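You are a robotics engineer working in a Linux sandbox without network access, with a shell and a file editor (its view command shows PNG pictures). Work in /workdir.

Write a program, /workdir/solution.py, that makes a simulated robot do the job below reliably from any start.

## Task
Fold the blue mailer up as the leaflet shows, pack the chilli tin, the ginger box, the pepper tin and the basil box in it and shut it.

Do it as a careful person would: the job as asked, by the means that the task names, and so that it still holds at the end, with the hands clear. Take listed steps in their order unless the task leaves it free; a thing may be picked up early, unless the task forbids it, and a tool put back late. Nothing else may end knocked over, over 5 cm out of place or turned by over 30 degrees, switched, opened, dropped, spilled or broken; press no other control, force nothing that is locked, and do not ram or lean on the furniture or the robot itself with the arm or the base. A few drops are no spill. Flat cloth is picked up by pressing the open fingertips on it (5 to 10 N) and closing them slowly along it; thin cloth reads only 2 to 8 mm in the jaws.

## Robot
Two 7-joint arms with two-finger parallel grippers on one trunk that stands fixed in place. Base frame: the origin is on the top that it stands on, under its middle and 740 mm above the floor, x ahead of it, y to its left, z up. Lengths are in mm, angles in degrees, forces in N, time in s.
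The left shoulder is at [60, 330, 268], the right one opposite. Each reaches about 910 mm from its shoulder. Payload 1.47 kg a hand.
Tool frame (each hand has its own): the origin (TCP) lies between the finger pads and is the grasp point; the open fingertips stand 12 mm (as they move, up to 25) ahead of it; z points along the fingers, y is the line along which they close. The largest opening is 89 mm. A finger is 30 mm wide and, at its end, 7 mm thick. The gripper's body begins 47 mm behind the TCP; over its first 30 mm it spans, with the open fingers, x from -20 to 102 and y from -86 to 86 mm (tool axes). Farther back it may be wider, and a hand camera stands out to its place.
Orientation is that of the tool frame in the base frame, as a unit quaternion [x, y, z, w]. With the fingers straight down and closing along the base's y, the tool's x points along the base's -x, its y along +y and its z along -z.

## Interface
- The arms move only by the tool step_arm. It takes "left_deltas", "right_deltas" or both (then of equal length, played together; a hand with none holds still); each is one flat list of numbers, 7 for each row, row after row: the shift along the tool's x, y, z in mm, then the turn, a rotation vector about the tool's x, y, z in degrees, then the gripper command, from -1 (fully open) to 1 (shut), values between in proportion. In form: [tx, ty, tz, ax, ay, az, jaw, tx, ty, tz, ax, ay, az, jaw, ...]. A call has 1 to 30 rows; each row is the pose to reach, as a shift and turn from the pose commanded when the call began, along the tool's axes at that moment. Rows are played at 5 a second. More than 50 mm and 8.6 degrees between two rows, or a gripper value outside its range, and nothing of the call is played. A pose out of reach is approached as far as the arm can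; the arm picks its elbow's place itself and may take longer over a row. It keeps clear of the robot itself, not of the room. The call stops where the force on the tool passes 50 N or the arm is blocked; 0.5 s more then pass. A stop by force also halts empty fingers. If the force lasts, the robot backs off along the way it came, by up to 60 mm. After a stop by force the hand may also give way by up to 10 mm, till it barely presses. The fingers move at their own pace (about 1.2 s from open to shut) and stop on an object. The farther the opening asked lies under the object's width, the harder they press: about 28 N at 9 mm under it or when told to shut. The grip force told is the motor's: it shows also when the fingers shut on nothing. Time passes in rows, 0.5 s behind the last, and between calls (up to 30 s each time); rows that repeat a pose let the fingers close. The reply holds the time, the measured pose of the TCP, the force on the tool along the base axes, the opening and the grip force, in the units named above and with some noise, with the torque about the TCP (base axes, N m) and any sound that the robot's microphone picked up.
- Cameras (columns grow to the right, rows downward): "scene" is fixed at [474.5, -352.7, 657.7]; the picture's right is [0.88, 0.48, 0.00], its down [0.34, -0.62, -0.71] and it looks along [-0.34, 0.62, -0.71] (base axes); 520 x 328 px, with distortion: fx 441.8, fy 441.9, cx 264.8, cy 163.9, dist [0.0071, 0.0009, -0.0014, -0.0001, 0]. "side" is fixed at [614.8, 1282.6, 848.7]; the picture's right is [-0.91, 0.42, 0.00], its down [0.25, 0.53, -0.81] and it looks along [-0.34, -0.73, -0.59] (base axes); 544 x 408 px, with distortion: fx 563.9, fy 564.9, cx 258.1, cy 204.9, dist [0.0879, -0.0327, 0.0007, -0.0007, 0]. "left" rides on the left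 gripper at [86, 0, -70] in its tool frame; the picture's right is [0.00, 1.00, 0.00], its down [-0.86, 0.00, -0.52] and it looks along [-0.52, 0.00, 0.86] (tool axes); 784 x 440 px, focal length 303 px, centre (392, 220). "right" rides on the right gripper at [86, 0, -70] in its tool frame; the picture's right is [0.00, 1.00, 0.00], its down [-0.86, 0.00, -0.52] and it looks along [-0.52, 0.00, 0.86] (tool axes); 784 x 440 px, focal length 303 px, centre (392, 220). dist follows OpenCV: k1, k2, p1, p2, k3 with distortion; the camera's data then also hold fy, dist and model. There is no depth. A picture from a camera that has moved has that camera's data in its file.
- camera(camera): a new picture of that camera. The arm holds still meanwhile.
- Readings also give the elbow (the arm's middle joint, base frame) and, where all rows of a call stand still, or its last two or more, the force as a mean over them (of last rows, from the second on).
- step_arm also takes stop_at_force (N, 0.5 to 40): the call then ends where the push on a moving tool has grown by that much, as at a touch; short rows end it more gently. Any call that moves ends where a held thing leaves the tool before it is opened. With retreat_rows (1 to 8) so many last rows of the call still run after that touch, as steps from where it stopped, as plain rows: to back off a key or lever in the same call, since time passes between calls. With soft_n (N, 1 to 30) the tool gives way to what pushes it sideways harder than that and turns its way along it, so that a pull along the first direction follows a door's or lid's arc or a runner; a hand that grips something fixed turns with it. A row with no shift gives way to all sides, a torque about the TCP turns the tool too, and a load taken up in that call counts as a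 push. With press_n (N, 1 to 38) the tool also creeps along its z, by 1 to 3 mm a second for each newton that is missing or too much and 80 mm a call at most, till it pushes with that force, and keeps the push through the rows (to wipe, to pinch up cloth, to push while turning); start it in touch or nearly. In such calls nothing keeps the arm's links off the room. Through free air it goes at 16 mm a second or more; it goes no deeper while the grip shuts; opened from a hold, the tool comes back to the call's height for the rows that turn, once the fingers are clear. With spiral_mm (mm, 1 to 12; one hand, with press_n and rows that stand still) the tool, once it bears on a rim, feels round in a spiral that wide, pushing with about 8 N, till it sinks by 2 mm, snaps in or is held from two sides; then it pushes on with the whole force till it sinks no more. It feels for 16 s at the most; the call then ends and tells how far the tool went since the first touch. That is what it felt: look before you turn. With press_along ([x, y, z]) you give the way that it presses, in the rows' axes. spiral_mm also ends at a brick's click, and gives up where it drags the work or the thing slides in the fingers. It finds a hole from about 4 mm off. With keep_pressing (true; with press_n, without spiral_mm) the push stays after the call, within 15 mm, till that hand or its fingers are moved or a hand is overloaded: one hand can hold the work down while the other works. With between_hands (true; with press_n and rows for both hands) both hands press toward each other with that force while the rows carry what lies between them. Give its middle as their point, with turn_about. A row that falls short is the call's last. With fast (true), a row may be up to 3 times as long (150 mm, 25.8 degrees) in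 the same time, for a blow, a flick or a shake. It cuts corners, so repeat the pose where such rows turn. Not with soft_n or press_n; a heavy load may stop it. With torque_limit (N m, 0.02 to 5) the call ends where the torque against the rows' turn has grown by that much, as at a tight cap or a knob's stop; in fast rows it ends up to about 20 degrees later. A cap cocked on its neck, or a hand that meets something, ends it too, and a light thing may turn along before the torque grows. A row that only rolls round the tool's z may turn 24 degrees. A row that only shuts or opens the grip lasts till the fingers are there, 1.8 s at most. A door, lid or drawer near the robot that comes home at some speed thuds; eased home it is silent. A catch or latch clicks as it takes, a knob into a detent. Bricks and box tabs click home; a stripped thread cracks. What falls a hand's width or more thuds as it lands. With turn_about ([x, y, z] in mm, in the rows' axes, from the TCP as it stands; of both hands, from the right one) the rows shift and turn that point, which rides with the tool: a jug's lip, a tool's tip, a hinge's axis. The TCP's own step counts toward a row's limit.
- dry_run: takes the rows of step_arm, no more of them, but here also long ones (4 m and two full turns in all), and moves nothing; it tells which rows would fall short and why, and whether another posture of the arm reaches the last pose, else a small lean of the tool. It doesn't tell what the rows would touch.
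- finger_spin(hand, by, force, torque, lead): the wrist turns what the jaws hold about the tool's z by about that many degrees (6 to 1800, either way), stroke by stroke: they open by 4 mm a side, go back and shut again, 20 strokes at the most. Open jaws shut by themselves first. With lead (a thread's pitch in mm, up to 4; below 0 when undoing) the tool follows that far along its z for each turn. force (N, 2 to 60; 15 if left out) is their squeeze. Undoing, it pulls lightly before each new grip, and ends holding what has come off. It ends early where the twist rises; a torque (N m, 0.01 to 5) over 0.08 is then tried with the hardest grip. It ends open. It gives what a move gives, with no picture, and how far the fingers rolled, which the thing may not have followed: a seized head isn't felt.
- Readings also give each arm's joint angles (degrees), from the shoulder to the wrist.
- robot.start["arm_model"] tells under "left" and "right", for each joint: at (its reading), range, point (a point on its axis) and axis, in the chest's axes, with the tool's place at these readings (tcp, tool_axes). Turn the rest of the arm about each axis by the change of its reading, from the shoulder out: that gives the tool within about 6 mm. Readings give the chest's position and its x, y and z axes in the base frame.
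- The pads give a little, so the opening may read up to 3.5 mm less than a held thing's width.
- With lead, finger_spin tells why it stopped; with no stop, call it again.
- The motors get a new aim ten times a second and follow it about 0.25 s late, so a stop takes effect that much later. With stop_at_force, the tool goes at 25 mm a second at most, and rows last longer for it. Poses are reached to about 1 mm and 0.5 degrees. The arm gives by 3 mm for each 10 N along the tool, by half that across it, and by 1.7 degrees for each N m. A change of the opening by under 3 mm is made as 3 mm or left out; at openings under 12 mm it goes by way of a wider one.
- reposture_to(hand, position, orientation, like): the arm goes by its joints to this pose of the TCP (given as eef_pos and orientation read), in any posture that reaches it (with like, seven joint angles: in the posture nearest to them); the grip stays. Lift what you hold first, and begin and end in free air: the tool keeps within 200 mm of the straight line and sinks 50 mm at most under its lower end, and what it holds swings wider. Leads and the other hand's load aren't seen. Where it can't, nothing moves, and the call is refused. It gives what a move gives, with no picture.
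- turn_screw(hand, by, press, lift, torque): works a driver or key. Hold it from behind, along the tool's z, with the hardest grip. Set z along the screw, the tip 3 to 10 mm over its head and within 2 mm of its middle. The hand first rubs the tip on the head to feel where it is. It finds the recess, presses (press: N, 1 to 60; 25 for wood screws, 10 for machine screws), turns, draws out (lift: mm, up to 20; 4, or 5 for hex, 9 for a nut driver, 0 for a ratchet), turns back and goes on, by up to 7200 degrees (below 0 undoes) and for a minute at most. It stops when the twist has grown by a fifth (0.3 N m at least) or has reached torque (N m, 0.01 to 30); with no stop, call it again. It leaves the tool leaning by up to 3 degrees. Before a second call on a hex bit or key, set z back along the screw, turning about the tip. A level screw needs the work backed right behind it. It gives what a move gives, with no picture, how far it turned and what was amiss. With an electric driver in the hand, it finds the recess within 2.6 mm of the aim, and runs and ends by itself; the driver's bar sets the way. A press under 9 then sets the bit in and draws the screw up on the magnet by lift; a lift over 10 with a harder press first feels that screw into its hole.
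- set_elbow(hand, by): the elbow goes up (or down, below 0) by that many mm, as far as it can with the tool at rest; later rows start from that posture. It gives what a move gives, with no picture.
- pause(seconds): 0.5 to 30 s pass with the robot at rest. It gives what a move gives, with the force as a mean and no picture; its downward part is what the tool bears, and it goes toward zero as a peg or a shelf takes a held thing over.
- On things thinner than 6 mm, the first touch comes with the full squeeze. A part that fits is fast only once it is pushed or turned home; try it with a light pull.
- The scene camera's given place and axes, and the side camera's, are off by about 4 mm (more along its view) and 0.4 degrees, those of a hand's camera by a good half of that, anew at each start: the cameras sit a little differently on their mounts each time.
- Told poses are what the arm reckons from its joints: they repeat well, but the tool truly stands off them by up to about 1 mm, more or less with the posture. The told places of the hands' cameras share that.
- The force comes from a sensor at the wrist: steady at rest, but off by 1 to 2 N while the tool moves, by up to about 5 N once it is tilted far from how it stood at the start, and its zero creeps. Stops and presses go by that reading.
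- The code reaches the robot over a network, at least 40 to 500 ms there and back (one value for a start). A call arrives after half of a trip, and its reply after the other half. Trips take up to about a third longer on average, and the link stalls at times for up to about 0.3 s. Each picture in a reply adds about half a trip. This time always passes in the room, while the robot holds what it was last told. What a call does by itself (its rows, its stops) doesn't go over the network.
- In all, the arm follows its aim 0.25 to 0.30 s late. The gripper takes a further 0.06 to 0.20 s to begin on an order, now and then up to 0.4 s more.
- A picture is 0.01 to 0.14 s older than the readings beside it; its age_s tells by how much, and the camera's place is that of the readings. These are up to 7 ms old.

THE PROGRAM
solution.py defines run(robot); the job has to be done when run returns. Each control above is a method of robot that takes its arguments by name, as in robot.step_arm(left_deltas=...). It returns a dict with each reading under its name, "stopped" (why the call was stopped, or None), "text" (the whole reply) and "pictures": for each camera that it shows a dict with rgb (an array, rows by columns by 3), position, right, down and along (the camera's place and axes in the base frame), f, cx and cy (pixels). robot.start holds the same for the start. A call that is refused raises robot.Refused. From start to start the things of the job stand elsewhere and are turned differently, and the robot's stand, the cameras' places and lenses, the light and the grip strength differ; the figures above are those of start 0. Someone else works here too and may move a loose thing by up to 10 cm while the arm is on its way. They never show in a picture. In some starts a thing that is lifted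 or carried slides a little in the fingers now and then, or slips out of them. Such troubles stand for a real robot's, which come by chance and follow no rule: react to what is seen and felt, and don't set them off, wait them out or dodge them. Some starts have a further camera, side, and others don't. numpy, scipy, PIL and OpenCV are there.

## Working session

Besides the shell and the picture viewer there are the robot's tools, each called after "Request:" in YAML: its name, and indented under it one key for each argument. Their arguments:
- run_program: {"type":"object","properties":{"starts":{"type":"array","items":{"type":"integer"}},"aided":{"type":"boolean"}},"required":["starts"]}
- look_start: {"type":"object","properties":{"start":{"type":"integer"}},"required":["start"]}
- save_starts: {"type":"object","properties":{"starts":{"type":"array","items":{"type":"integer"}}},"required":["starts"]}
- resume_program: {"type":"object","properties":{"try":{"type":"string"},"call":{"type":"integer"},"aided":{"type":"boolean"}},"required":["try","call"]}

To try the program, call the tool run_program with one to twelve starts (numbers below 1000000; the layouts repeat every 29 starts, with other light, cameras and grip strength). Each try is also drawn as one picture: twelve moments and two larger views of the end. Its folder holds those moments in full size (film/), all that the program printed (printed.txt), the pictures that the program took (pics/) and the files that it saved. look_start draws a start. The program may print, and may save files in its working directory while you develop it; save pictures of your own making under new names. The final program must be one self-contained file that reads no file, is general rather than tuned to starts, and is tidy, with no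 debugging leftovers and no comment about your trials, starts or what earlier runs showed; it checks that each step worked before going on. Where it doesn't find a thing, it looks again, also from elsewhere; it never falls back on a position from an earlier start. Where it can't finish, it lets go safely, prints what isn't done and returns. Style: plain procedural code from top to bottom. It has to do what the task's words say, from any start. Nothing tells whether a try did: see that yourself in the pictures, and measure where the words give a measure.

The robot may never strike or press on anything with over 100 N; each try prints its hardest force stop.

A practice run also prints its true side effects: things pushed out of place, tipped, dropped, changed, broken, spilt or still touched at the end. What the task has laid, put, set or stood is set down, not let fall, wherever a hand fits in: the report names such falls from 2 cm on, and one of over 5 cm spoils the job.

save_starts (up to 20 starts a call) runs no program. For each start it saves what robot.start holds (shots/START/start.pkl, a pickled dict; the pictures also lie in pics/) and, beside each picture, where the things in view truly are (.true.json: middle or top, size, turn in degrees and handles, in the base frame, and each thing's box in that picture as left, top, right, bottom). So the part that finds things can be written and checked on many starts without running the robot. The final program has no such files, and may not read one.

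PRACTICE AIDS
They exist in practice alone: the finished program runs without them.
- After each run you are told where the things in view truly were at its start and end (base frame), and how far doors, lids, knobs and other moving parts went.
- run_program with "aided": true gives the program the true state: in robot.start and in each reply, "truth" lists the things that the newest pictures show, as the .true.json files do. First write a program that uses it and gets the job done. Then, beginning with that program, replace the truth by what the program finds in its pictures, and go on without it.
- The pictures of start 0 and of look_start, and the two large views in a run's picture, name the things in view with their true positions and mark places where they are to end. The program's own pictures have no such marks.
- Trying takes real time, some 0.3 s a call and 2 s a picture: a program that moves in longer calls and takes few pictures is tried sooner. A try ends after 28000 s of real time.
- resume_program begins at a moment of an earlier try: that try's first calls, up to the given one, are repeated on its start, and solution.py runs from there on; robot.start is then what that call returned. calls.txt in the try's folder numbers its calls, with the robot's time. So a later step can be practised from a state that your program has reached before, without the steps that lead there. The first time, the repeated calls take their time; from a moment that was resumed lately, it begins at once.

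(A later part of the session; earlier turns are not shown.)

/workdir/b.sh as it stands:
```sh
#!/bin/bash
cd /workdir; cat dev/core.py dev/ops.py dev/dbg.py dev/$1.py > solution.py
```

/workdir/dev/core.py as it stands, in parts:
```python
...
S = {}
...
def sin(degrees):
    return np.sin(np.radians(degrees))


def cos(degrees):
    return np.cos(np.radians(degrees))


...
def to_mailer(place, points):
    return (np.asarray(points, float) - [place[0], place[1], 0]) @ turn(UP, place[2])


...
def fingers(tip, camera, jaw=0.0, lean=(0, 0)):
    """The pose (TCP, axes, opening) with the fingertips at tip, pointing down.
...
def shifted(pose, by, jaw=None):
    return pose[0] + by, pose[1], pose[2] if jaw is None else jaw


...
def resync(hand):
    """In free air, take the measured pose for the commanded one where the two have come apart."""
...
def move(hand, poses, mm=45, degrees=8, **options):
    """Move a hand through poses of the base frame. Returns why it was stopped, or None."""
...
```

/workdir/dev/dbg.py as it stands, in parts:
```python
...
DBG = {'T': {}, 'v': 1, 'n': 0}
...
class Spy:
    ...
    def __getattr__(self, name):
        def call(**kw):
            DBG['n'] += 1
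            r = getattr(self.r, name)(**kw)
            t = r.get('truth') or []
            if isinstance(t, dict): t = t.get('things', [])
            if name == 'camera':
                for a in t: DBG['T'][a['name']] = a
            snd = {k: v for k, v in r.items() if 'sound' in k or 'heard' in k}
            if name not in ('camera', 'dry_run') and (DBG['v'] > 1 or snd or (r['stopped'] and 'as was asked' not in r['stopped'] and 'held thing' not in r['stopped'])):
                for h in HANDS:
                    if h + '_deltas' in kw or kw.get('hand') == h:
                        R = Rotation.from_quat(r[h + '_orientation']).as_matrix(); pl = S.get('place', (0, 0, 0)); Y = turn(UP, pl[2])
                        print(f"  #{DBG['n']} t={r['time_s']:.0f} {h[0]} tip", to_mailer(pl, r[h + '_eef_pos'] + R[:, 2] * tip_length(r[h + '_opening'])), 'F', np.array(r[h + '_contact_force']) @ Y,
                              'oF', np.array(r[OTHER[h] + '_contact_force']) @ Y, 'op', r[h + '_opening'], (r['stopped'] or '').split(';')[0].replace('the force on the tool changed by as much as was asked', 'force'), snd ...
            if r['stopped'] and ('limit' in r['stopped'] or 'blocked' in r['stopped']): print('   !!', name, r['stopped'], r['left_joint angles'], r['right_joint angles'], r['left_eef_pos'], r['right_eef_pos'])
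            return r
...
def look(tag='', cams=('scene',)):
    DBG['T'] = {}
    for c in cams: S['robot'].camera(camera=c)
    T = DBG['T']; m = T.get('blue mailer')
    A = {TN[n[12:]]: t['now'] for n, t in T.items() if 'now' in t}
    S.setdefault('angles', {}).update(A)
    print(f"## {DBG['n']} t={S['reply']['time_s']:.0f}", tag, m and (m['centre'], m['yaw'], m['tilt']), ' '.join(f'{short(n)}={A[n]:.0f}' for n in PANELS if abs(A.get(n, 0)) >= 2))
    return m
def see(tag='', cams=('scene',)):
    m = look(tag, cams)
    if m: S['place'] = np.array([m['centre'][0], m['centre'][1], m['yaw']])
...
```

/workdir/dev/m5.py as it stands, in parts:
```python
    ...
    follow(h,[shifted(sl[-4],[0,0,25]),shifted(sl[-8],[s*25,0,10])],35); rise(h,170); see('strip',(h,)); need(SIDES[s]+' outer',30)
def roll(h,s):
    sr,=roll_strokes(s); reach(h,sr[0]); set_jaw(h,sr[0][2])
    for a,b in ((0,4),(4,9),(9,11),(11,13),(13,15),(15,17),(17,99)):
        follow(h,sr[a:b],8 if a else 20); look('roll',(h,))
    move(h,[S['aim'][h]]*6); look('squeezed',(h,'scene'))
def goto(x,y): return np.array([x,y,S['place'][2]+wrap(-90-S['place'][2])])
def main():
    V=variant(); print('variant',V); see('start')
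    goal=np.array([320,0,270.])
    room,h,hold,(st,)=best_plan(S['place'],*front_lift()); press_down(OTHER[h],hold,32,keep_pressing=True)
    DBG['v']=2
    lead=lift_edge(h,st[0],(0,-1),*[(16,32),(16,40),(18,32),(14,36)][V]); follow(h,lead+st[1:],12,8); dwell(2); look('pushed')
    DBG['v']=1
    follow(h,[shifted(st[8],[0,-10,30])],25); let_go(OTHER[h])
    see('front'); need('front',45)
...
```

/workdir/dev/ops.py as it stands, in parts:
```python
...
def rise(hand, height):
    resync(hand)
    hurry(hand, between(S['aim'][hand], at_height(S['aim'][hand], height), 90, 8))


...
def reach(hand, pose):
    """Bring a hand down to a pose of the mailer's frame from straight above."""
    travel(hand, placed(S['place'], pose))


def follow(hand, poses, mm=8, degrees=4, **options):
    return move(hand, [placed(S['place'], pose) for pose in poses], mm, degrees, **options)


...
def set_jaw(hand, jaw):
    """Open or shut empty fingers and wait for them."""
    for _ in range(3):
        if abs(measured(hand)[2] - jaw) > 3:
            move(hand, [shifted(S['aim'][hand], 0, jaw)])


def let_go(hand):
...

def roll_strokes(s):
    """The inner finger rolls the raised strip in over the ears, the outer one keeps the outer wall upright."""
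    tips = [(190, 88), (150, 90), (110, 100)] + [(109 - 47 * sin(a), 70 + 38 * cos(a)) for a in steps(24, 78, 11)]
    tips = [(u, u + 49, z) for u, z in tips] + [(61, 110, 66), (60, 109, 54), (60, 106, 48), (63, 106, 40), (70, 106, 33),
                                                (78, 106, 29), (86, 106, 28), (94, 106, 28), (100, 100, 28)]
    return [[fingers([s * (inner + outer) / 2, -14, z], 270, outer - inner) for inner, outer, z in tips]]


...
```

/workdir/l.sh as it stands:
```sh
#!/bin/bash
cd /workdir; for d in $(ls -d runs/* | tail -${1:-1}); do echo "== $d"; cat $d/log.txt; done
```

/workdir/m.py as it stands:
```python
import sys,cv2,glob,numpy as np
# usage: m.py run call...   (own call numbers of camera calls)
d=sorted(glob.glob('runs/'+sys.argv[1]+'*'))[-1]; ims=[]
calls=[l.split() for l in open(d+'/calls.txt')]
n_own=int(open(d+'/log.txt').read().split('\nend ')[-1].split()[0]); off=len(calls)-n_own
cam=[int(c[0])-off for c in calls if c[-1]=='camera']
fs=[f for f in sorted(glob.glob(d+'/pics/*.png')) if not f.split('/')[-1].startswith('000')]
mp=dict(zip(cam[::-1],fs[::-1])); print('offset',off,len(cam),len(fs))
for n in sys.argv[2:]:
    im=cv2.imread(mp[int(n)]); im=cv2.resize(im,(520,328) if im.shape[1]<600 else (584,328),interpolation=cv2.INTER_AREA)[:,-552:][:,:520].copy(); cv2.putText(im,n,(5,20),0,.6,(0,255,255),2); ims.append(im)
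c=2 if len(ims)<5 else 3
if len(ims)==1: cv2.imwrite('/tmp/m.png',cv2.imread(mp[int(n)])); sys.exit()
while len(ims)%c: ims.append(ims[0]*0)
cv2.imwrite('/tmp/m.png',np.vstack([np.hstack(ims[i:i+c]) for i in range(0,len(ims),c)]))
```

```bash
cd /workdir; cat runs/024_start2/log.txt; for s in 31 60 89; do echo == $s; sed -n '3,22p' runs/024_start$s/log.txt | cut -c1-150; echo ...; sed -n '/^brace/,$p' runs/024_start$s/log.txt | grep -v '^  File\|^    ' | cut -c1-190; done
```

```text
variant 0
## 1 t=0 start ([296.0, 37.0, 2.0], 117.0, 0) 
  #5 t=7 r tip [-43.4  42.1   2.5] F [-0.2 -0.2  0.2] oF [-0.2  0.1  0.1] op 0.0 stopped in row 5 (right hand): the force on the tool passed its limit at 50 N (the readings are from after the stop) 
   !! step_arm stopped in row 5 (right hand): the force on the tool passed its limit at 50 N (the readings are from after the stop); the commanded pose is now the measured one [-87.4, -14.2, -1.3, 127.5, -0.4, 66.7, 91.5] [44.0, 7.2, 10.3, 148.1, -3.1, 24.9, -59.8] [67.8, 730.4, 253.8] [278.2, -20.8, 27.5]
  #6 t=10 l tip [  24.7 -144.5   67. ] F [-0.5 -0.3  0.4] oF [-0.3  0.   0.7] op 88.8  
  #7 t=12 l tip [  24.9 -144.8   20.2] F [-0.2 -0.8  0.2] oF [-0.2  0.2  0.5] op 13.3  
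  #8 t=12 l tip [  25.1 -144.6   20.9] F [-0.3 -0.2  0.2] oF [-0.1 -0.   0.4] op 0.0  
  #9 t=15 l tip [  24.8 -144.5   -0.6] F [-0.  -0.2  0.4] oF [-0.3  0.1  0.4] op 0.0 stopped in row 8 (left hand): force 
  #10 t=20 l tip [ 24.8 -52.4  32.3] F [-0.  -0.2  0. ] oF [-0.2  0.   0.4] op 0.0  
## 11 t=20 bite ([266.0, 21.0, 2.0], 119.0, 0) 
  #13 t=24 l tip [ 25.5 -81.2  32. ] F [-0.1 -0.2  0.4] oF [-0.3  0.1  0.7] op 0.0  
## 14 t=24 rel ([266.0, 21.0, 2.0], 119.0, 0) 
  #15 t=31 l tip [ 24.9 -61.1  44. ] F [-0.  -0.3  0.7] oF [0.  0.3 0.7] op 0.0  
## 17 t=33 pushed ([266.0, 21.0, 2.0], 119.0, 0) 
## 20 t=36 front ([266.0, 21.0, 2.0], 119.0, 0) 
## 24 t=36 recheck ([266.0, 21.0, 2.0], 119.0, 0) 
Traceback (most recent call last):
  File "solution.py", line 622, in run
    main()
    ~~~~^^
  File "solution.py", line 665, in main
    see('front'); need('front',45)
                  ~~~~^^^^^^^^^^^^
  File "solution.py", line 643, in need
    if not lo<=S['angles'].get(name,0)<=hi: raise Failed(name)
                                            ^^^^^^^^^^^^^^^^^^
<run_path>.Failed: front
end 24 36.0 [18.6, -0.7, 14.6, 143.0, 0.5, 37.7, 60.0] [43.6, 3.0, 11.0, 148.0, -1.3, 28.9, -61.1]
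== 31
  #6 t=10 l tip [  24.5 -144.2   66.8] F [-0.6 -0.  -0.1] oF [-6.4 11.5 33.5] op 88.7  
  #7 t=12 l tip [  25.4 -144.8   19.7] F [-0.  -0.1  0.2] oF [-6.  11.2 33.3] op 12.7  
  #8 t=13 l tip [  25.2 -144.9   21. ] F [-0.1  0.   0.3] oF [-6.  11.3 33.1] op 0.0  
  #9 t=15 l tip [  25.1 -144.9   -0.6] F [-0.  -0.1  0.5] oF [-5.8 11.  32.9] op 0.0 stopped in row 8 (left hand): force 
  #10 t=21 l tip [  25.4 -121.9   43.6] F [  4.5 -12.3   5.8] oF [-5.6 11.2 33. ] op 0.0  
## 11 t=21 bite ([295.0, 38.0, 2.0], 117.0, 0) front=44
  #13 t=25 l tip [  25.1 -149.1   40. ] F [-0.  -0.1  0.2] oF [-5.5 11.1 32.8] op 0.0  
## 14 t=25 rel ([295.0, 38.0, 2.0], 117.0, 0) front=20
  #15 t=31 l tip [ 25.2 -62.3  44. ] F [ 0.6 -3.9  2.1] oF [-5.  10.6 32.6] op 0.0  
## 17 t=34 pushed ([296.0, 38.0, 2.0], 117.0, 0) front=110
## 20 t=36 front ([296.0, 38.0, 2.0], 117.0, 0) front=60
carry 31.682207915493585 left [-72.  -61.5  39. ]
## 32 t=61 gripped ([292.0, 35.0, 2.0], 117.0, 0) front=82
## 34 t=68 carried ([320.0, 0.0, 2.0], -90.0, 0) front=90
## 41 t=81 lifted ([363.0, 2.0, 60.0], -91.0, 70) front=20 back=70
## 45 t=89 down ([320.0, 0.0, 2.0], -90.0, 0) front=90 back=31
## 52 t=99 let go ([324.0, 0.0, 2.0], -91.0, 0) front=51
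## 58 t=115 back pushed ([324.0, 0.0, 2.0], -91.0, 0) front=50 lid=13 flap=2 rbe=-4
## 60 t=118 back ([324.0, 0.0, 2.0], -91.0, 0) back=76
side 13.40382254603913
...
brace 20.097952239621197 180.0
  #125 t=267 l tip [-315.2   82.4  156.9] F [0.2 0.3 0.1] oF [1.9 1.1 5.2] op 88.3  
  #126 t=272 l tip [-100.5  -12.1  112.3] F [0.2 0.2 0. ] oF [2.1 0.6 5.8] op 88.3  
  #127 t=273 l tip [-99.5 -12.5  78.2] F [0.3 0.  0.2] oF [1.9 0.5 5.5] op 88.3  
## 129 t=273 brace ([331.0, 48.0, 3.0], -91.0, 1) front=87 rfe=88 rbe=81 ro=45 rt=26 ri=14 lfe=86 lbe=80
  #130 t=276 l tip [-100.4   -9.7   68.6] F [ 0.2 -0.3  2.3] oF [1.5 0.5 5.2] op 88.7  
## 131 t=276 brace ([331.0, 48.0, 3.0], -91.0, 1) front=87 rfe=88 rbe=81 ro=45 rt=26 ri=14 lfe=86 lbe=80
  #132 t=278 l tip [-100.2  -21.7   64.1] F [ 0.2 -0.4  2. ] oF [1.5 0.5 5.6] op 88.3  
## 133 t=278 brace ([331.0, 48.0, 3.0], -91.0, 1) front=87 rfe=88 rbe=81 ro=45 rt=26 lfe=86 lbe=80
  #134 t=281 l tip [-100.2  -24.6   49.6] F [-0.4 -0.5  2.6] oF [1.4 0.8 5.3] op 88.7  
## 135 t=281 brace ([331.0, 48.0, 3.0], -91.0, 1) front=87 rfe=88 rbe=82 ro=45 rt=26 ri=14 lfe=86 lbe=80
  #136 t=283 l tip [-100.   -27.4   43.8] F [ 0.1 -3.1  3.7] oF [-0.   1.3  4.4] op 72.0  
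## 137 t=283 brace ([331.0, 49.0, 3.0], -91.0, 1) front=87 rfe=88 rbe=88 ro=45 rt=26 lfe=86 lbe=80
  #138 t=285 l tip [-100.3  -27.4   32.5] F [ 0.  -1.6  0.7] oF [0.2 2.4 3.9] op 70.9  
## 141 t=285 braced ([332.0, 48.0, 3.0], -91.0, 2) front=87 rfe=88 rbe=81 ro=44 rt=26 ri=14 lfe=86 lbe=78
## 145 t=285 recheck ([332.0, 48.0, 3.0], -91.0, 2) front=87 rfe=88 rbe=81 ro=44 rt=26 ri=14 lfe=86 lbe=78
Traceback (most recent call last):
<run_path>.Failed: back
end 145 285.2 [27.1, -13.4, 12.1, 167.9, -6.3, 19.1, 133.8] [32.4, 3.5, 23.3, 149.8, -5.5, 26.4, 152.1]
== 60
  #6 t=12 l tip [  25.1 -144.6   66.6] F [-0.4  0.1 -0.2] oF [-6.1 10.2 31.4] op 88.8  
  #7 t=14 l tip [  25.8 -145.    20. ] F [ 0.3 -0.  -0.3] oF [-6.2 10.  31.4] op 10.0  
  #8 t=15 l tip [  25.5 -145.    21. ] F [ 0.1 -0.  -0.1] oF [-5.9  9.8 31.2] op 0.0  
  #9 t=18 l tip [  25.1 -144.9   -0.9] F [ 0.1 -0.5  0.2] oF [-5.7  9.6 30.8] op 0.0 stopped in row 9 (left hand): force 
  #10 t=24 l tip [  26.4 -126.6   35.9] F [  6.2 -16.    5.4] oF [-5.2 10.6 31.3] op 0.0  
## 11 t=24 bite ([295.0, 38.0, 2.0], 118.0, 0) front=35
  #13 t=28 l tip [  25.2 -147.1   32.5] F [-0.2 -0.4 -0.1] oF [-5.2 10.6 31.1] op 0.0  
## 14 t=28 rel ([295.0, 38.0, 2.0], 118.0, 0) front=15
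  #15 t=34 l tip [ 23.8 -63.4  44.5] F [-1.7 -4.6  0.2] oF [-4.6  9.7 30.5] op 0.0  
## 17 t=37 pushed ([295.0, 38.0, 2.0], 118.0, 0) front=107
## 20 t=41 front ([295.0, 38.0, 2.0], 118.0, 0) front=60
carry 31.69622515396041 left [-72.  -61.5  39. ]
## 29 t=57 gripped ([296.0, 36.0, 2.0], 118.0, 0) front=89
## 31 t=64 carried ([322.0, 1.0, 2.0], -90.0, 0) front=90
## 38 t=79 lifted ([364.0, 2.0, 59.0], -91.0, 70) front=21 back=69
## 42 t=88 down ([321.0, 1.0, 2.0], -90.0, 0) front=90 back=30
## 49 t=100 let go ([323.0, 1.0, 2.0], -90.0, 0) front=51
## 55 t=118 back pushed ([323.0, 1.0, 2.0], -90.0, 0) front=51 lid=13 flap=2 rbe=-4
## 57 t=122 back ([323.0, 1.0, 2.0], -90.0, 0) back=77
side 13.42799797851021
...
brace 20.581105726068397 180.0
  #122 t=294 l tip [-315.8   81.1  156.9] F [ 0.2  0.2 -0.1] oF [1.6 0.3 6.4] op 88.4  
  #123 t=300 l tip [-99.6 -13.2 156.7] F [0.2 0.5 0.2] oF [1.5 0.1 6.3] op 88.4  
  #124 t=301 l tip [-99.9 -12.5  78.4] F [0.1 0.  0. ] oF [1.6 0.1 6.4] op 88.4  
## 126 t=301 brace ([331.0, 48.0, 3.0], -91.0, 1) front=87 rfe=88 rbe=84 ro=43 rt=25 ri=17 lfe=87 lbe=80
  #127 t=305 l tip [-100.1   -9.9   68.4] F [ 0.1 -0.2  2.9] oF [1.3 0.4 5.8] op 88.8  
## 128 t=305 brace ([331.0, 48.0, 3.0], -91.0, 1) front=87 rfe=88 rbe=84 ro=43 rt=25 ri=17 lfe=87 lbe=80
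  #129 t=308 l tip [-100.3  -22.5   63.7] F [ 0.2 -0.6  2. ] oF [1.2 0.4 5.9] op 88.8  
## 130 t=308 brace ([331.0, 48.0, 3.0], -91.0, 1) front=87 rfe=88 rbe=84 ro=43 rt=25 lfe=87 lbe=80
  #131 t=310 l tip [-100.   -25.9   49.2] F [ 0.5 -0.9  1.9] oF [0.9 0.4 6. ] op 88.8  
## 132 t=310 brace ([331.0, 48.0, 3.0], -91.0, 1) front=87 rfe=88 rbe=84 ro=43 rt=25 ri=17 lfe=87 lbe=80
  #133 t=313 l tip [-100.5  -28.1   42.5] F [-0.4 -2.4  2.6] oF [-0.4  2.1  4.8] op 69.2  
## 134 t=313 brace ([333.0, 48.0, 3.0], -91.0, 1) front=87 rfe=88 rbe=86 ro=43 rt=25 ri=17 lfe=87 lbe=81
  #135 t=316 l tip [-100.2  -26.7   20.3] F [ 0.2 -2.1  1.5] oF [0.6 3.4 5.5] op 70.4  
## 138 t=316 braced ([333.0, 48.0, 3.0], -92.0, 1) front=87 rfe=88 rbe=84 ro=43 rt=25 ri=17 lfe=87 lbe=75
## 142 t=316 recheck ([333.0, 48.0, 3.0], -92.0, 1) front=87 rfe=88 rbe=84 ro=43 rt=25 ri=17 lfe=87 lbe=75
Traceback (most recent call last):
<run_path>.Failed: back
end 142 316.3 [24.0, -9.8, 14.6, 167.6, -9.2, 15.7, 136.2] [32.8, 3.4, 23.0, 150.1, -5.7, 26.0, 152.3]
== 89
  #6 t=11 l tip [  24.7 -144.4   66.7] F [-0.4  0.1 -0.5] oF [-5.  10.6 33. ] op 89.0  
  #7 t=12 l tip [  25.3 -145.    20.9] F [-0.6 -0.  -0.1] oF [-5.1 10.7 33.2] op 4.8  
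  #8 t=14 l tip [  24.9 -144.8   21.2] F [-0.4  0.2  0. ] oF [-4.9 10.6 33. ] op 0.0  
  #9 t=16 l tip [  25.  -144.6   -0.1] F [-0.5  0.1  0.3] oF [-4.9 10.1 32.8] op 0.0 stopped in row 8 (left hand): force 
  #10 t=22 l tip [  25.8 -127.    39.1] F [  3.6 -12.1   3.2] oF [-4.8 10.4 32.7] op 0.0  
## 11 t=22 bite ([296.0, 38.0, 2.0], 117.0, 0) front=38
  #13 t=26 l tip [  24.8 -150.1   36.7] F [-0.   0.1  0.4] oF [-4.6 10.3 32.9] op 0.0  
## 14 t=26 rel ([296.0, 38.0, 2.0], 117.0, 0) front=16
  #15 t=31 l tip [ 24.9 -63.3  44. ] F [ 0.3 -3.8  2.2] oF [-4.8 10.1 32.5] op 0.0  
## 17 t=34 pushed ([296.0, 38.0, 2.0], 117.0, 0) front=110
## 20 t=37 front ([296.0, 38.0, 2.0], 117.0, 0) front=61
carry 31.68513008930495 left [-72.  -61.5  39. ]
## 32 t=62 gripped ([292.0, 35.0, 2.0], 117.0, 0) front=82
## 34 t=69 carried ([319.0, 0.0, 2.0], -90.0, 0) front=89
## 41 t=82 lifted ([363.0, 1.0, 61.0], -91.0, 71) front=20 back=70
## 45 t=91 down ([319.0, 0.0, 2.0], -90.0, 0) front=89 back=31
## 52 t=101 let go ([324.0, 0.0, 2.0], -91.0, 0) front=50
## 58 t=118 back pushed ([324.0, 0.0, 2.0], -91.0, 0) front=50 lid=13 flap=2 rbe=-4
## 60 t=121 back ([324.0, 0.0, 2.0], -91.0, 0) back=76
side 13.427395581898951
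...
brace 20.596666153477326 180.0
  #125 t=275 l tip [-315.8   80.8  157.2] F [-0.4  0.2  0.1] oF [ 2.1 -0.1  5.8] op 88.3  
  #126 t=280 l tip [-99.9 -12.9 157.1] F [-0.7  0.1 -0.4] oF [ 1.7 -0.2  5.7] op 88.3  
  #127 t=281 l tip [-100.5  -13.2   77.7] F [-0.6  0.3 -0.1] oF [ 1.6 -0.1  5.9] op 88.3  
## 129 t=281 brace ([332.0, 47.0, 3.0], -91.0, 1) front=87 rfe=87 rbe=82 ro=42 rt=29 ri=14 lfe=87 lbe=80
  #130 t=284 l tip [-99.8 -10.1  68.6] F [-0.5 -0.1  2.6] oF [ 1.3 -0.1  5.2] op 89.0  
## 131 t=284 brace ([332.0, 47.0, 3.0], -91.0, 1) front=87 rfe=87 rbe=82 ro=42 rt=29 ri=14 lfe=87 lbe=80
  #132 t=287 l tip [-99.8 -22.2  63.8] F [-0.6  0.1  1.8] oF [ 1.5 -0.2  5.2] op 89.0  
## 133 t=287 brace ([332.0, 47.0, 3.0], -91.0, 1) front=87 rfe=87 rbe=82 ro=42 rt=29 lfe=87 lbe=80
  #134 t=289 l tip [-100.   -25.3   49.2] F [-0.7 -0.1  2.4] oF [1.4 0.2 5. ] op 89.0  
## 135 t=289 brace ([332.0, 47.0, 3.0], -91.0, 1) front=87 rfe=87 rbe=84 ro=42 rt=29 ri=14 lfe=87 lbe=80
  #136 t=291 l tip [-99.7 -27.6  44. ] F [ 0.4 -1.9  4.5] oF [1.2 0.2 4.4] op 72.0  
## 137 t=291 brace ([332.0, 47.0, 3.0], -91.0, 1) front=87 rfe=87 rbe=88 ro=42 rt=29 lfe=87 lbe=80
  #138 t=294 l tip [-99.5 -26.7  43.2] F [-1.2 -4.3  9.3] oF [0.5 0.5 2.9] op 73.3  
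## 141 t=294 braced ([332.0, 47.0, 2.0], -91.0, 1) front=88 rfe=87 rbe=88 ro=42 rt=29 lfe=87 lbe=80
## 145 t=294 recheck ([332.0, 47.0, 2.0], -91.0, 1) front=88 rfe=87 rbe=88 ro=42 rt=29 lfe=87 lbe=80
Traceback (most recent call last):
<run_path>.Failed: back
end 145 293.5 [26.8, -15.6, 13.2, 167.4, -4.4, 21.5, 132.5] [31.5, 3.5, 24.2, 150.2, -5.9, 25.9, 152.6]
```

```bash
cd /workdir && python m.py 024_start89 128 131 135 139 140 143 && cp /tmp/m.png /tmp/m1.png; python m.py 024_start60 134 136 137 140
```

```text
offset 0 38 38
offset 0 38 38
```

View /tmp/m1.png

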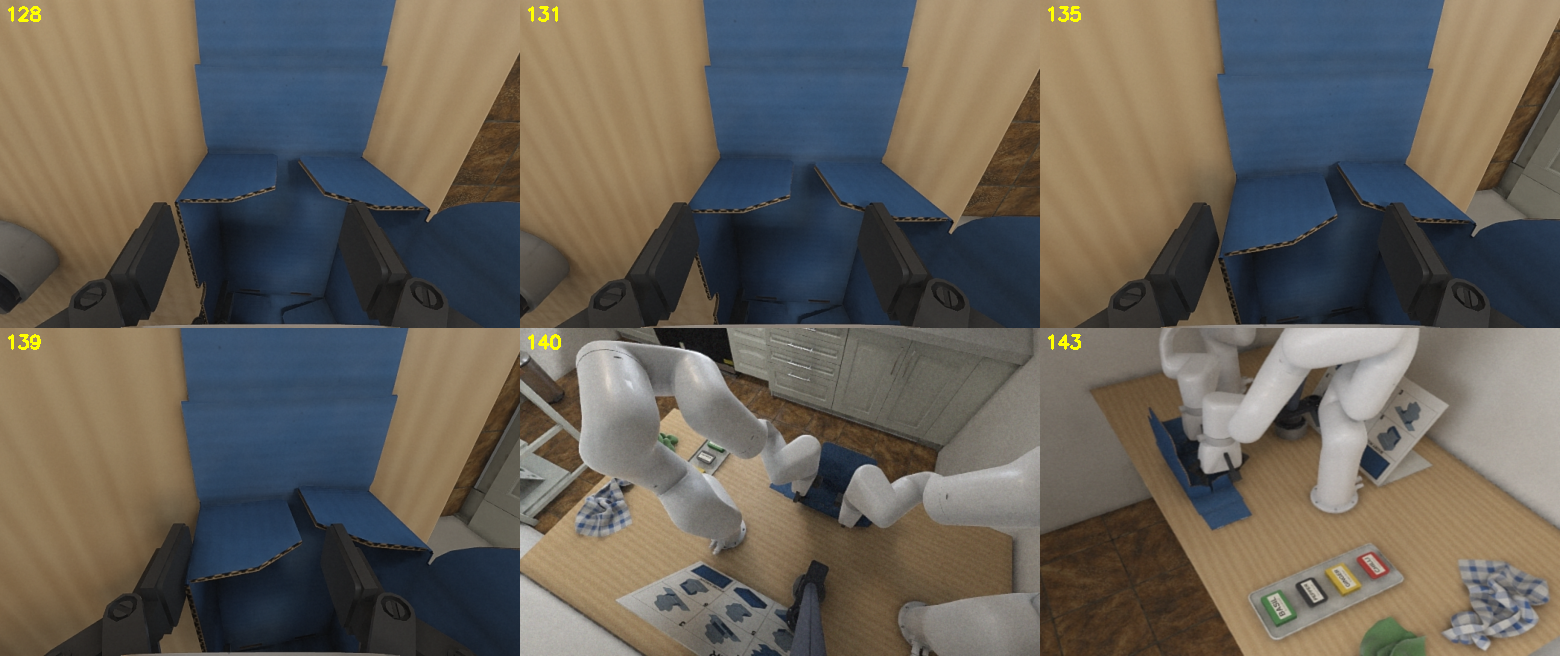

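View /tmp/m.png

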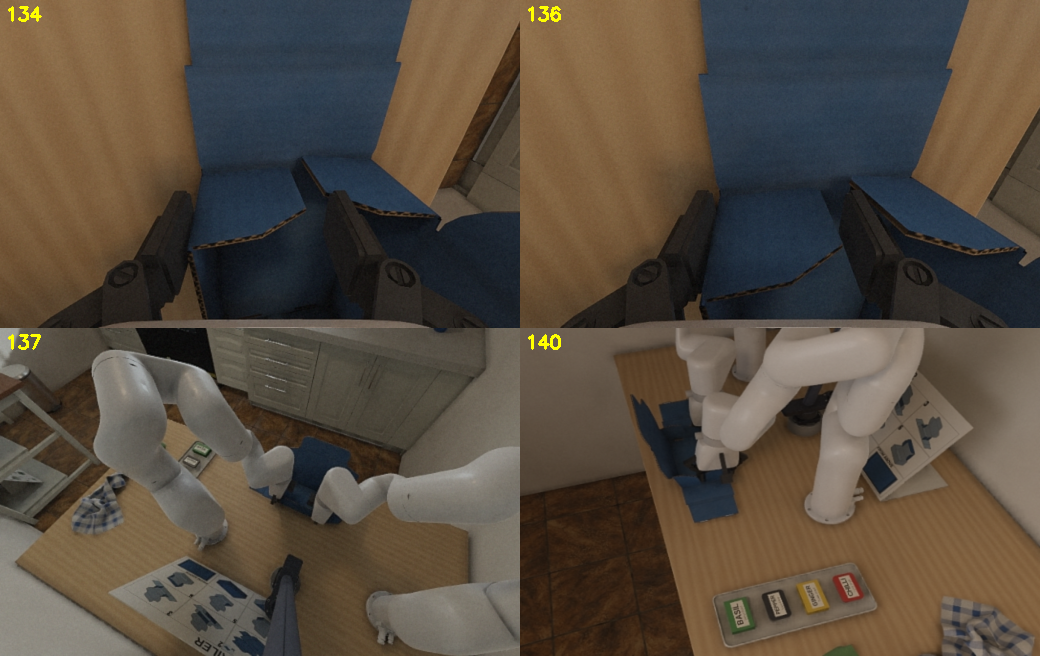

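```bash
cd /workdir && python - <<'EOF'
s=open('dev/dbg.py').read()
s=s.replace("""    S.setdefault('angles', {}).update(A)
""","""    if m and 'back' not in A:
        e = [to_mailer((m['centre'][0], m['centre'][1], m['yaw']), t['centre']) for n, t in T.items() if n.endswith('back ear')]
        if e: e = np.mean(e, 0); A['back'] = np.degrees(np.arctan2(e[2] - m['centre'][2], e[1] - 61.5)) - 44
    S.setdefault('angles', {}).update(A)
""")
open('dev/dbg.py','w').write(s)
m=open('dev/m5.py').read()
open('dev/h.py','w').write(m[:m.index('def main')])
open('b.sh','w').write('#!/bin/bash\ncd /workdir; cat dev/core.py dev/ops.py dev/dbg.py dev/h.py dev/$1.py > solution.py\n')
EOF
sed -n 120,130p runs/024_start89/calls.txt
cat > dev/m6.py <<'EOF'
def notch(s,camera,jaw=20,lean=2):
    out=[]
    for a,r in ((70,80),(70,71),(70,68),(71,66.5),(75,66.5),(80,66.5),(85,66.5),(88,66.5)):
        c=np.array([s*102,61.5+r*cos(a+40),1.5+r*sin(a+40)])
        out.append(fingers(c-(jaw/2+6.5)*np.array([0,cos(lean),sin(lean)]),camera,jaw,(0,-lean)))
    return out
def main():
    R,L='right','left'; see('start',(L,'scene',R)); S['hold'][R]='pinch'; S['aim'][R]=shifted(S['aim'][R],0,0.0); DBG['v']=2
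    br=notch(-1,180)
    set_jaw(L,20); reach(L,br[0]); resync(L); look('brace',(L,))
    for a,b in ((0,4),(4,6),(6,99)):
        follow(L,br[a:b],3,3); look('brace',(L,))
    for n in (10,22):
        move(L,[S['aim'][L]]*6,press_n=n,press_along=(-S['aim'][L][1][2]).tolist()); print(S['reply']['left_torque']); look('braced',(L,))
    S['hold'][L]='press'
    let_go(R); rise(R,170); see('free',(R,L)); roll(R,1); look('end',(L,))
EOF
./b.sh m6
```

```text
120 267.2 s step_arm
121 267.5 s camera
122 269.8 s step_arm
123 272.0 s step_arm
124 272.2 s camera
125 274.6 s step_arm
126 280.2 s reposture_to
127 281.4 s step_arm
128 281.6 s camera
129 282.0 s camera
130 284.3 s step_arm
```

Request:
resume_program:
  try: "024_start89"
  call: 126
  aided: true

```text
start 89: the program ran to its end; ended at 325 s after 40 calls; force stops 0; side effects: parcel left back ear is still touched; parcel right side is still touched; parcel right inner is still touched; parcel left front ear is still touched; parcel left dust is still touched; picture: runs/025_start89/film.png
truly, at the start (base frame, mm): blue mailer middle [296.0, 37.0, 2.0], turned 117.0 degrees; chilli tin middle [126.0, 580.0, 15.0], turned -92.0 degrees; blue mailer inside top [292.0, 35.0, 3.0], turned 117.0 degrees; ginger box middle [206.0, 577.0, 15.0], turned -92.0 degrees; pepper tin middle [286.0, 575.0, 15.0], turned -92.0 degrees; basil box middle [366.0, 572.0, 15.0], turned -92.0 degrees; blue mailer left front ear middle [435.0, -35.0, 2.0], turned to -0.0 degrees (shut 90.0, open 0.0); blue mailer front wall middle [378.0, 79.0, 2.0], turned to 0.0 degrees (shut 90.0, open 0.0); blue mailer left outer wall middle [357.0, -84.0, 2.0], turned to 0.0 degrees (shut 90.0, open 0.0);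 blue mailer left wall top middle [373.0, -115.0, 2.0], turned to 0.0 degrees (shut 90.0, open 0.0); blue checked towel middle [-27.0, 793.0, 16.0], its own corners [[108.0, 782.0, 1.0], [63.0, 856.0, 5.0], [-166.0, 781.0, 3.0], [-64.0, 656.0, 1.0]], 30% lying open; blue mailer left inner wall middle [388.0, -145.0, 2.0], turned to 0.0 degrees (shut 90.0, open 0.0); blue mailer right front ear middle [320.0, 192.0, 2.0], turned to -0.0 degrees (shut 90.0, open 0.0); green napkin middle [253.0, 786.0, 18.0], its own corners [[283.0, 770.0, 1.0], [293.0, 891.0, 10.0], [157.0, 781.0, 51.0], [183.0, 709.0, 1.0]], 30% lying open; blue mailer left back ear middle [272.0, -118.0, 2.0], turned to 0.0 degrees (shut 90.0, open 0.0); blue mailer back wall middle [213.0, -5.0, 2.0], turned to -0.0 degrees (shut 90.0, open 0.0)
truly, at the end (base frame, mm): blue mailer middle [333.0, 44.0, 2.0], turned -90.0 degrees; chilli tin middle [126.0, 580.0, 15.0], turned -92.0 degrees; blue mailer inside top [337.0, 44.0, 3.0], turned -90.0 degrees; ginger box middle [206.0, 577.0, 15.0], turned -92.0 degrees; pepper tin middle [286.0, 575.0, 15.0], turned -92.0 degrees; basil box middle [366.0, 572.0, 15.0], turned -92.0 degrees; blue mailer right wall top middle [333.0, -56.0, 65.0], turned to 91.9 degrees (shut 90.0, open 0.0); blue mailer right inner wall middle [333.0, -44.0, 35.0], turned to 71.4 degrees (shut 90.0, open 0.0); blue mailer right outer wall middle [333.0, -59.0, 33.0], turned to 89.1 degrees (shut 90.0, open 0.0); blue mailer right front ear middle [298.0, -56.0, 33.0], turned to 89.5 degrees (shut 90.0, open 0.0); blue mailer left back ear middle [367.0, 149.0, 31.0], turned to 80.9 degrees (shut 90.0, open 0.0); blue mailer right back ear middle [366.0, -56.0, 31.0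], turned to 89.5 degrees (shut 90.0, open 0.0); blue mailer left front ear middle [298.0, 146.0, 33.0], turned to 86.5 degrees (shut 90.0, open 0.0); blue mailer left outer wall middle [333.0, 179.0, 2.0], turned to 0.4 degrees (shut 90.0, open 0.0); blue mailer left lid wing middle [400.0, 160.0, 125.0], turned to -0.2 degrees (shut 90.0, open 0.0); blue mailer left wall top middle [333.0, 214.0, 2.0], turned to -0.0 degrees (shut 90.0, open 0.0)
truly, parts that move: blue mailer left front ear turns from 90 (shut) to 0 (open) degrees: -0 at the start, -0 to 151.8 on the way, 86.5 at the end; blue mailer front wall turns from 90 (shut) to 0 (open) degrees: 0 at the start, 0 to 110.3 on the way, 88 at the end; blue mailer left outer wall turns from 90 (shut) to 0 (open) degrees: 0 at the start, 0 to 0.4 on the way, 0.4 at the end; blue mailer left wall top turns from 90 (shut) to 0 (open) degrees: 0 at the start, 0 to 0 on the way, -0 at the end; blue mailer left inner wall turns from 90 (shut) to 0 (open) degrees: 0 at the start, 0 to 0 on the way, -0 at the end; blue mailer right front ear turns from 90 (shut) to 0 (open) degrees: -0 at the start, -0 to 152.7 on the way, 89.5 at the end; blue mailer left back ear turns from 90 (shut) to 0 (open) degrees: 0 at the start, -0.9 to 141.1 on the way, 80.9 at the end; blue mailer back wall turns from 90 (shut) to 0 (open) degrees: -0 at the start, -0 to 91.9 on the way, 91.8 at the end
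```

```bash
cd /workdir; ./l.sh | cut -c1-190
```

```text
== runs/025_start89
## 3 t=280 start ([332.0, 47.0, 3.0], -91.0, 1) front=87 back=72 rfe=87 rbe=82 ro=42 rt=29 ri=14 lfe=87 lbe=80
  #4 t=283 l tip [-99.9 -14.1 144.2] F [-0.8  0.2 -0.3] oF [1.8 0.  5.7] op 19.5  
  #5 t=285 l tip [-102.4   17.2   75.1] F [-0.7  0.3 -0.2] oF [1.5 0.2 5.4] op 19.5  
## 6 t=285 brace ([332.0, 47.0, 3.0], -91.0, 1) front=87 back=71 rfe=87 rbe=82 ro=42 rt=29 ri=14 lfe=87 lbe=80
  #7 t=287 l tip [-102.5   21.8   63.7] F [-0.7 -0.2  1.7] oF [1.5 0.  5.4] op 19.5  
## 8 t=287 brace ([332.0, 47.0, 3.0], -91.0, 1) front=87 back=71 rfe=87 rbe=82 ro=42 rt=29 lfe=87 lbe=81
  #9 t=289 l tip [-102.7   12.    59.2] F [-0.8 -0.6  1.6] oF [1.3 0.2 5.2] op 19.5  
## 10 t=289 brace ([332.0, 47.0, 3.0], -91.0, 1) front=87 back=80 rfe=87 rbe=82 ro=42 rt=29 lfe=87 lbe=80
  #11 t=291 l tip [-102.6    4.4   53.8] F [-0.4  0.3  2.3] oF [1.1 0.  5.1] op 19.5  
## 12 t=291 brace ([332.0, 47.0, 3.0], -91.0, 1) front=87 back=87 rfe=87 rbe=85 ro=42 rt=29 lfe=87 lbe=81
  #13 t=293 l tip [-101.9    5.6   52. ] F [-0.3 -1.6  9. ] oF [0.9 0.5 3.8] op 19.5  
[0.03, -0.07, 0.0]
## 14 t=293 braced ([332.0, 47.0, 3.0], -91.0, 1) front=88 back=90 rfe=87 rbe=87 ro=42 rt=29 lfe=88 lbe=82
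  #15 t=296 l tip [-100.5    7.8   45.6] F [-0.5  0.2 15.9] oF [2.  1.  0.9] op 20.5  
[0.01, -0.02, -0.04]
## 16 t=296 braced ([332.0, 47.0, 2.0], -91.0, 1) front=88 back=91 rfe=87 rbe=88 ro=42 rt=29 lfe=89 lbe=84
  #17 t=298 r tip [ 70.3 -91.4  14.5] F [ 0.  -0.1  0. ] oF [-0.4 -0.3 13.5] op 72.0  
  #18 t=299 r tip [ 70.1 -91.3 151.8] F [ 0.  -0.2 -0.5] oF [-1.5 -0.1 14.1] op 72.0  
## 20 t=299 free ([333.0, 47.0, 2.0], -90.0, 0) front=88 back=92 lid=-8 rfe=87 lfe=89 lbe=83
  #21 t=307 r tip [214.7 -14.4 150.9] F [-0.  -0.3 -0.2] oF [-0.9 -0.4 13.6] op 72.0  
  #22 t=308 r tip [214.6 -14.4  87.6] F [ 0.2 -0.4 -0.4] oF [-0.6 -0.6 13.8] op 49.3  
  #23 t=311 r tip [114.3 -14.8 104.8] F [ 0.7 -0.2  0. ] oF [-0.8 -0.3 13.5] op 48.6  
## 24 t=311 roll ([333.0, 47.0, 2.0], -90.0, 0) back=89 rfe=89 ro=80 rt=35 ri=16 lfe=89 lbe=83
  #25 t=313 r tip [ 87.5 -13.6  78.6] F [0.4 0.5 0.9] oF [-0.8  0.2 13.6] op 49.3  
## 26 t=313 roll ([333.0, 47.0, 2.0], -90.0, 0) back=91 rfe=89 rbe=90 ro=87 rt=55 ri=25 lfe=89 lbe=83
  #27 t=315 r tip [ 85.  -13.7  54.2] F [0.7 0.1 2.5] oF [-0.6  0.4 13.3] op 49.3  
## 28 t=315 roll ([333.0, 47.0, 2.0], -90.0, 0) back=91 rfe=89 rbe=90 ro=88 rt=78 ri=31 lfe=89 lbe=83
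  #29 t=317 r tip [ 84.  -14.4  40.8] F [-0.3 -0.1  1.4] oF [-0.6  0.2 13.2] op 43.2  
## 30 t=317 roll ([333.0, 47.0, 2.0], -90.0, 0) back=91 rfe=90 rbe=90 ro=90 rt=93 ri=32 lfe=89 lbe=83
  #31 t=318 r tip [ 90.9 -13.8  30.3] F [-1.6  0.5  1.9] oF [-0.5  0.  12.9] op 28.8  
## 32 t=318 roll ([333.0, 47.0, 2.0], -90.0, 0) back=91 rfe=90 rbe=90 ro=89 rt=98 ri=52 lfe=89 lbe=83
  #33 t=320 r tip [ 97.3 -14.2  28.6] F [-6.9  0.9 -0.2] oF [ 1.  -0.  12.5] op 20.5  
## 34 t=320 roll ([333.0, 45.0, 2.0], -90.0, 0) back=90 rfe=90 rbe=90 ro=89 rt=94 ri=69 lfe=87 lbe=82
  #35 t=322 r tip [ 97.8 -13.9  28.2] F [-4.3  0.1  1.5] oF [ 0.9 -0.1 12.4] op 20.5  
## 36 t=322 roll ([333.0, 44.0, 2.0], -90.0, 0) back=90 rfe=90 rbe=90 ro=89 rt=93 ri=70 lfe=87 lbe=81
  #37 t=324 r tip [ 98.  -13.7  28.2] F [-3.9  1.   1.6] oF [ 0.7 -0.  12.7] op 19.8  
## 39 t=324 squeezed ([333.0, 44.0, 2.0], -90.0, 0) back=90 rfe=90 rbe=90 ro=89 rt=92 ri=71 lfe=86 lbe=81
## 40 t=324 end ([333.0, 44.0, 2.0], -90.0, 0) back=90 rfe=90 rbe=90 ro=89 rt=92 ri=71 lfe=86 lbe=81
end 40 324.1 [27.2, -9.5, 6.9, 158.0, -0.6, 29.0, 123.3] [39.7, 2.4, 7.2, 147.7, 0.4, 29.4, -133.5]
```

```bash
cd /workdir && python - <<'EOF'
s=open('dev/dbg.py').read()
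s=s.replace("""'op', r[h + '_opening'],""","""'op', r[h + '_opening'], r[h + '_grip_force'],""")
open('dev/dbg.py','w').write(s)
s=open('dev/ops.py').read()
s=s.replace("""[(61, 110, 66), (60, 109, 54), (60, 106, 48), (63, 106, 40), (70, 106, 33),
                                                (78, 106, 29), (86, 106, 28), (94, 106, 28), (100, 100, 28)]""","""[(96.5 - r * cos(a), 106, 66 - r * sin(a)) for a, r in ROLL]""")
s=s.replace("def roll_strokes","ROLL = ((0, 40), (14, 45), (27, 50), (39, 54), (50, 57), (60, 59), (66, 60.5))\n\n\ndef roll_strokes")
open('dev/ops.py','w').write(s)
s=open('dev/h.py').read()
s=s[:s.index('def roll')]+'''def roll(h,s):
    sr,=roll_strokes(s); reach(h,sr[0]); set_jaw(h,sr[0][2])
    for a,b in ((0,4),(4,12),(12,99)):
        follow(h,sr[a:b],8 if a else 20); look('roll',(h,))
    for inner in (80,88,94):
        follow(h,[fingers([s*(105+inner)/2,-14,8],270,max(0,105-inner-9))]*4,3); look('squeeze',(h,))
    move(h,[shifted(S['aim'][h],0,0)]*10); look('squeezed',(h,'scene'))
'''+s[s.index('def goto'):]
open('dev/h.py','w').write(s)
EOF
./b.sh m6
```

```text
(no output)
```

Request:
resume_program:
  try: "024_start89"
  call: 126
  aided: true

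```text
start 89: the program ran to its end; ended at 328 s after 38 calls; force stops 0; side effects: parcel left back ear is still touched; parcel right side is still touched; parcel right inner is still touched; parcel left front ear is still touched; parcel left dust is still touched; picture: runs/026_start89/film.png
truly, at the start (base frame, mm): blue mailer middle [296.0, 37.0, 2.0], turned 117.0 degrees; chilli tin middle [126.0, 580.0, 15.0], turned -92.0 degrees; blue mailer inside top [292.0, 35.0, 3.0], turned 117.0 degrees; ginger box middle [206.0, 577.0, 15.0], turned -92.0 degrees; pepper tin middle [286.0, 575.0, 15.0], turned -92.0 degrees; basil box middle [366.0, 572.0, 15.0], turned -92.0 degrees; blue mailer left front ear middle [435.0, -35.0, 2.0], turned to -0.0 degrees (shut 90.0, open 0.0); blue mailer front wall middle [378.0, 79.0, 2.0], turned to 0.0 degrees (shut 90.0, open 0.0); blue mailer left outer wall middle [357.0, -84.0, 2.0], turned to 0.0 degrees (shut 90.0, open 0.0); blue mailer left wall top middle [373.0, -115.0, 2.0], turned to 0.0 degrees (shut 90.0, open 0.0); blue checked towel middle [-27.0, 793.0, 16.0], its own corners [[108.0, 782.0, 1.0], [63.0, 856.0, 5.0], [-166.0, 781.0, 3.0], [-64.0, 656.0, 1.0]], 30% lying open; blue mailer left inner wall middle [388.0, -145.0, 2.0], turned to 0.0 degrees (shut 90.0, open 0.0); blue mailer right front ear middle [320.0, 192.0, 2.0], turned to -0.0 degrees (shut 90.0, open 0.0); green napkin middle [253.0, 786.0, 18.0], its own corners [[283.0, 770.0, 1.0], [293.0, 891.0, 10.0], [157.0, 781.0, 51.0], [183.0, 709.0, 1.0]], 30% lying open; blue mailer left back ear middle [272.0, -118.0, 2.0], turned to 0.0 degrees (shut 90.0, open 0.0); blue mailer back wall middle [213.0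, -5.0, 2.0], turned to -0.0 degrees (shut 90.0, open 0.0)
truly, at the end (base frame, mm): blue mailer middle [333.0, 48.0, 2.0], turned -90.0 degrees; chilli tin middle [126.0, 580.0, 15.0], turned -92.0 degrees; blue mailer inside top [337.0, 48.0, 3.0], turned -90.0 degrees; ginger box middle [206.0, 577.0, 15.0], turned -92.0 degrees; pepper tin middle [286.0, 575.0, 15.0], turned -92.0 degrees; basil box middle [366.0, 572.0, 15.0], turned -92.0 degrees; blue mailer right outer wall middle [332.0, -55.0, 33.0], turned to 90.0 degrees (shut 90.0, open 0.0); blue mailer right inner wall middle [332.0, -49.0, 36.0], turned to 110.9 degrees (shut 90.0, open 0.0); blue mailer right front ear middle [298.0, -52.0, 33.0], turned to 89.6 degrees (shut 90.0, open 0.0); blue mailer right wall top middle [332.0, -52.0, 66.0], turned to 69.1 degrees (shut 90.0, open 0.0); blue mailer left back ear middle [367.0, 151.0, 31.0], turned to 83.7 degrees (shut 90.0, open 0.0); blue mailer left front ear middle [299.0, 148.0, 33.0], turned to 89.4 degrees (shut 90.0, open 0.0); blue mailer left outer wall middle [334.0, 183.0, 2.0], turned to 0.2 degrees (shut 90.0, open 0.0); blue mailer left lid wing middle [400.0, 163.0, 125.0], turned to 0.1 degrees (shut 90.0, open 0.0); blue mailer left wall top middle [334.0, 218.0, 2.0], turned to -0.0 degrees (shut 90.0, open 0.0); blue mailer front wall middle [271.0, 48.0, 33.0], turned to 88.3 degrees (shut 90.0, open 0.0)
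truly, parts that move: blue mailer left front ear turns from 90 (shut) to 0 (open) degrees: -0 at the start, -0 to 89.5 on the way, 89.4 at the end; blue mailer front wall turns from 90 (shut) to 0 (open) degrees: 0 at the start, 0 to 88.3 on the way, 88.3 at the end; blue mailer left outer wall turns from 90 (shut) to 0 (open) degrees: 0 at the start, 0 to 0.3 on the way, 0.2 at the end; blue mailer left wall top turns from 90 (shut) to 0 (open) degrees: 0 at the start, 0 to 0 on the way, -0 at the end; blue mailer left inner wall turns from 90 (shut) to 0 (open) degrees: 0 at the start, 0 to 0 on the way, -0 at the end; blue mailer right front ear turns from 90 (shut) to 0 (open) degrees: -0 at the start, -0 to 89.8 on the way, 89.6 at the end; blue mailer left back ear turns from 90 (shut) to 0 (open) degrees: 0 at the start, 0 to 84 on the way, 83.7 at the end; blue mailer back wall turns from 90 (shut) to 0 (open) degrees: -0 at the start, -0 to 91.8 on the way, 91.8 at the end
```

```bash
cd /workdir; ./l.sh | cut -c1-190 | tail -22
```

```text
## 16 t=296 braced ([332.0, 47.0, 2.0], -91.0, 1) front=88 back=91 rfe=87 rbe=88 ro=42 rt=29 lfe=89 lbe=84
  #17 t=298 r tip [ 70.  -91.4  14.5] F [ 0.1 -0.1  0. ] oF [-0.2 -0.5 13.7] op 72.0 0.0  
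  #18 t=299 r tip [ 70.3 -91.3 151.5] F [ 0.  -0.1 -0.5] oF [-0.4 -0.1 13.7] op 72.0 0.1  
## 20 t=299 free ([333.0, 47.0, 2.0], -90.0, 0) front=88 back=92 lid=-8 rfe=87 lfe=88 lbe=83
  #21 t=306 r tip [214.  -13.7 151.2] F [-0.  -0.1 -0.1] oF [-0.2 -0.3 13.4] op 72.0 0.0  
  #22 t=308 r tip [214.6 -14.2  88.2] F [-0.  -0.3 -0.4] oF [-0.1 -0.2 13.3] op 48.6 0.0  
  #23 t=310 r tip [114.4 -14.6 104.7] F [ 0.8 -0.2 -0.3] oF [-0.2 -0.5 13.3] op 48.6 0.1  
## 24 t=310 roll ([333.0, 47.0, 2.0], -90.0, 0) back=89 rfe=88 ro=80 rt=35 ri=16 lfe=88 lbe=83
  #25 t=314 r tip [ 78.3 -14.1  43.9] F [0.3 0.1 2.5] oF [-0.3  0.5 13.3] op 53.8 0.5  
## 26 t=314 roll ([333.0, 47.0, 2.0], -90.0, 0) back=91 rfe=90 rbe=90 ro=90 rt=67 ri=50 lfe=88 lbe=83
  #27 t=316 r tip [ 88.9 -14.1  11.1] F [-0.3  0.4  1.2] oF [-0.3  0.4 13.2] op 33.9 0.9  
## 28 t=316 roll ([333.0, 47.0, 2.0], -90.0, 0) back=91 rfe=89 rbe=90 ro=88 rt=74 ri=82 lfe=88 lbe=83
  #29 t=319 r tip [ 95.9 -14.8   7.9] F [ 5.3 -0.1  1.3] oF [-1.4 -0.2 14. ] op 17.6 4.4  
## 30 t=319 squeeze ([333.0, 47.0, 2.0], -90.0, 0) back=91 rfe=90 rbe=90 ro=89 rt=73 ri=99 lfe=88 lbe=83
  #31 t=321 r tip [ 98.9 -14.6   7.9] F [ 4.1 -0.1  1.4] oF [-1.3 -0.1 13.6] op 9.3 14.5  
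## 32 t=321 squeeze ([333.0, 48.0, 2.0], -91.0, 0) back=91 rfe=90 rbe=90 ro=90 rt=69 ri=111 lfe=90 lbe=84
  #33 t=323 r tip [ 99.  -14.    7.7] F [-2.2 -0.4 -0.1] oF [-1.   0.  13.1] op 9.3 14.9  
## 34 t=323 squeeze ([333.0, 48.0, 2.0], -90.0, 0) back=90 rfe=90 rbe=90 ro=90 rt=69 ri=111 lfe=90 lbe=84
  #35 t=327 r tip [ 99.1 -14.    7.7] F [-2.3  0.  -0.4] oF [-1.2  0.  13.1] op 9.3 14.1  
## 37 t=327 squeezed ([333.0, 48.0, 2.0], -90.0, 0) back=90 rfe=90 rbe=90 ro=90 rt=69 ri=111 lfe=89 lbe=84
## 38 t=327 end ([333.0, 48.0, 2.0], -90.0, 0) front=88 back=89 rfe=90 ro=90 rt=69 ri=111 lfe=89 lbe=84
end 38 326.6 [27.2, -9.6, 6.7, 158.2, -0.4, 28.8, 123.3] [40.1, 6.2, 6.6, 147.7, -1.5, 26.2, -131.7]
```

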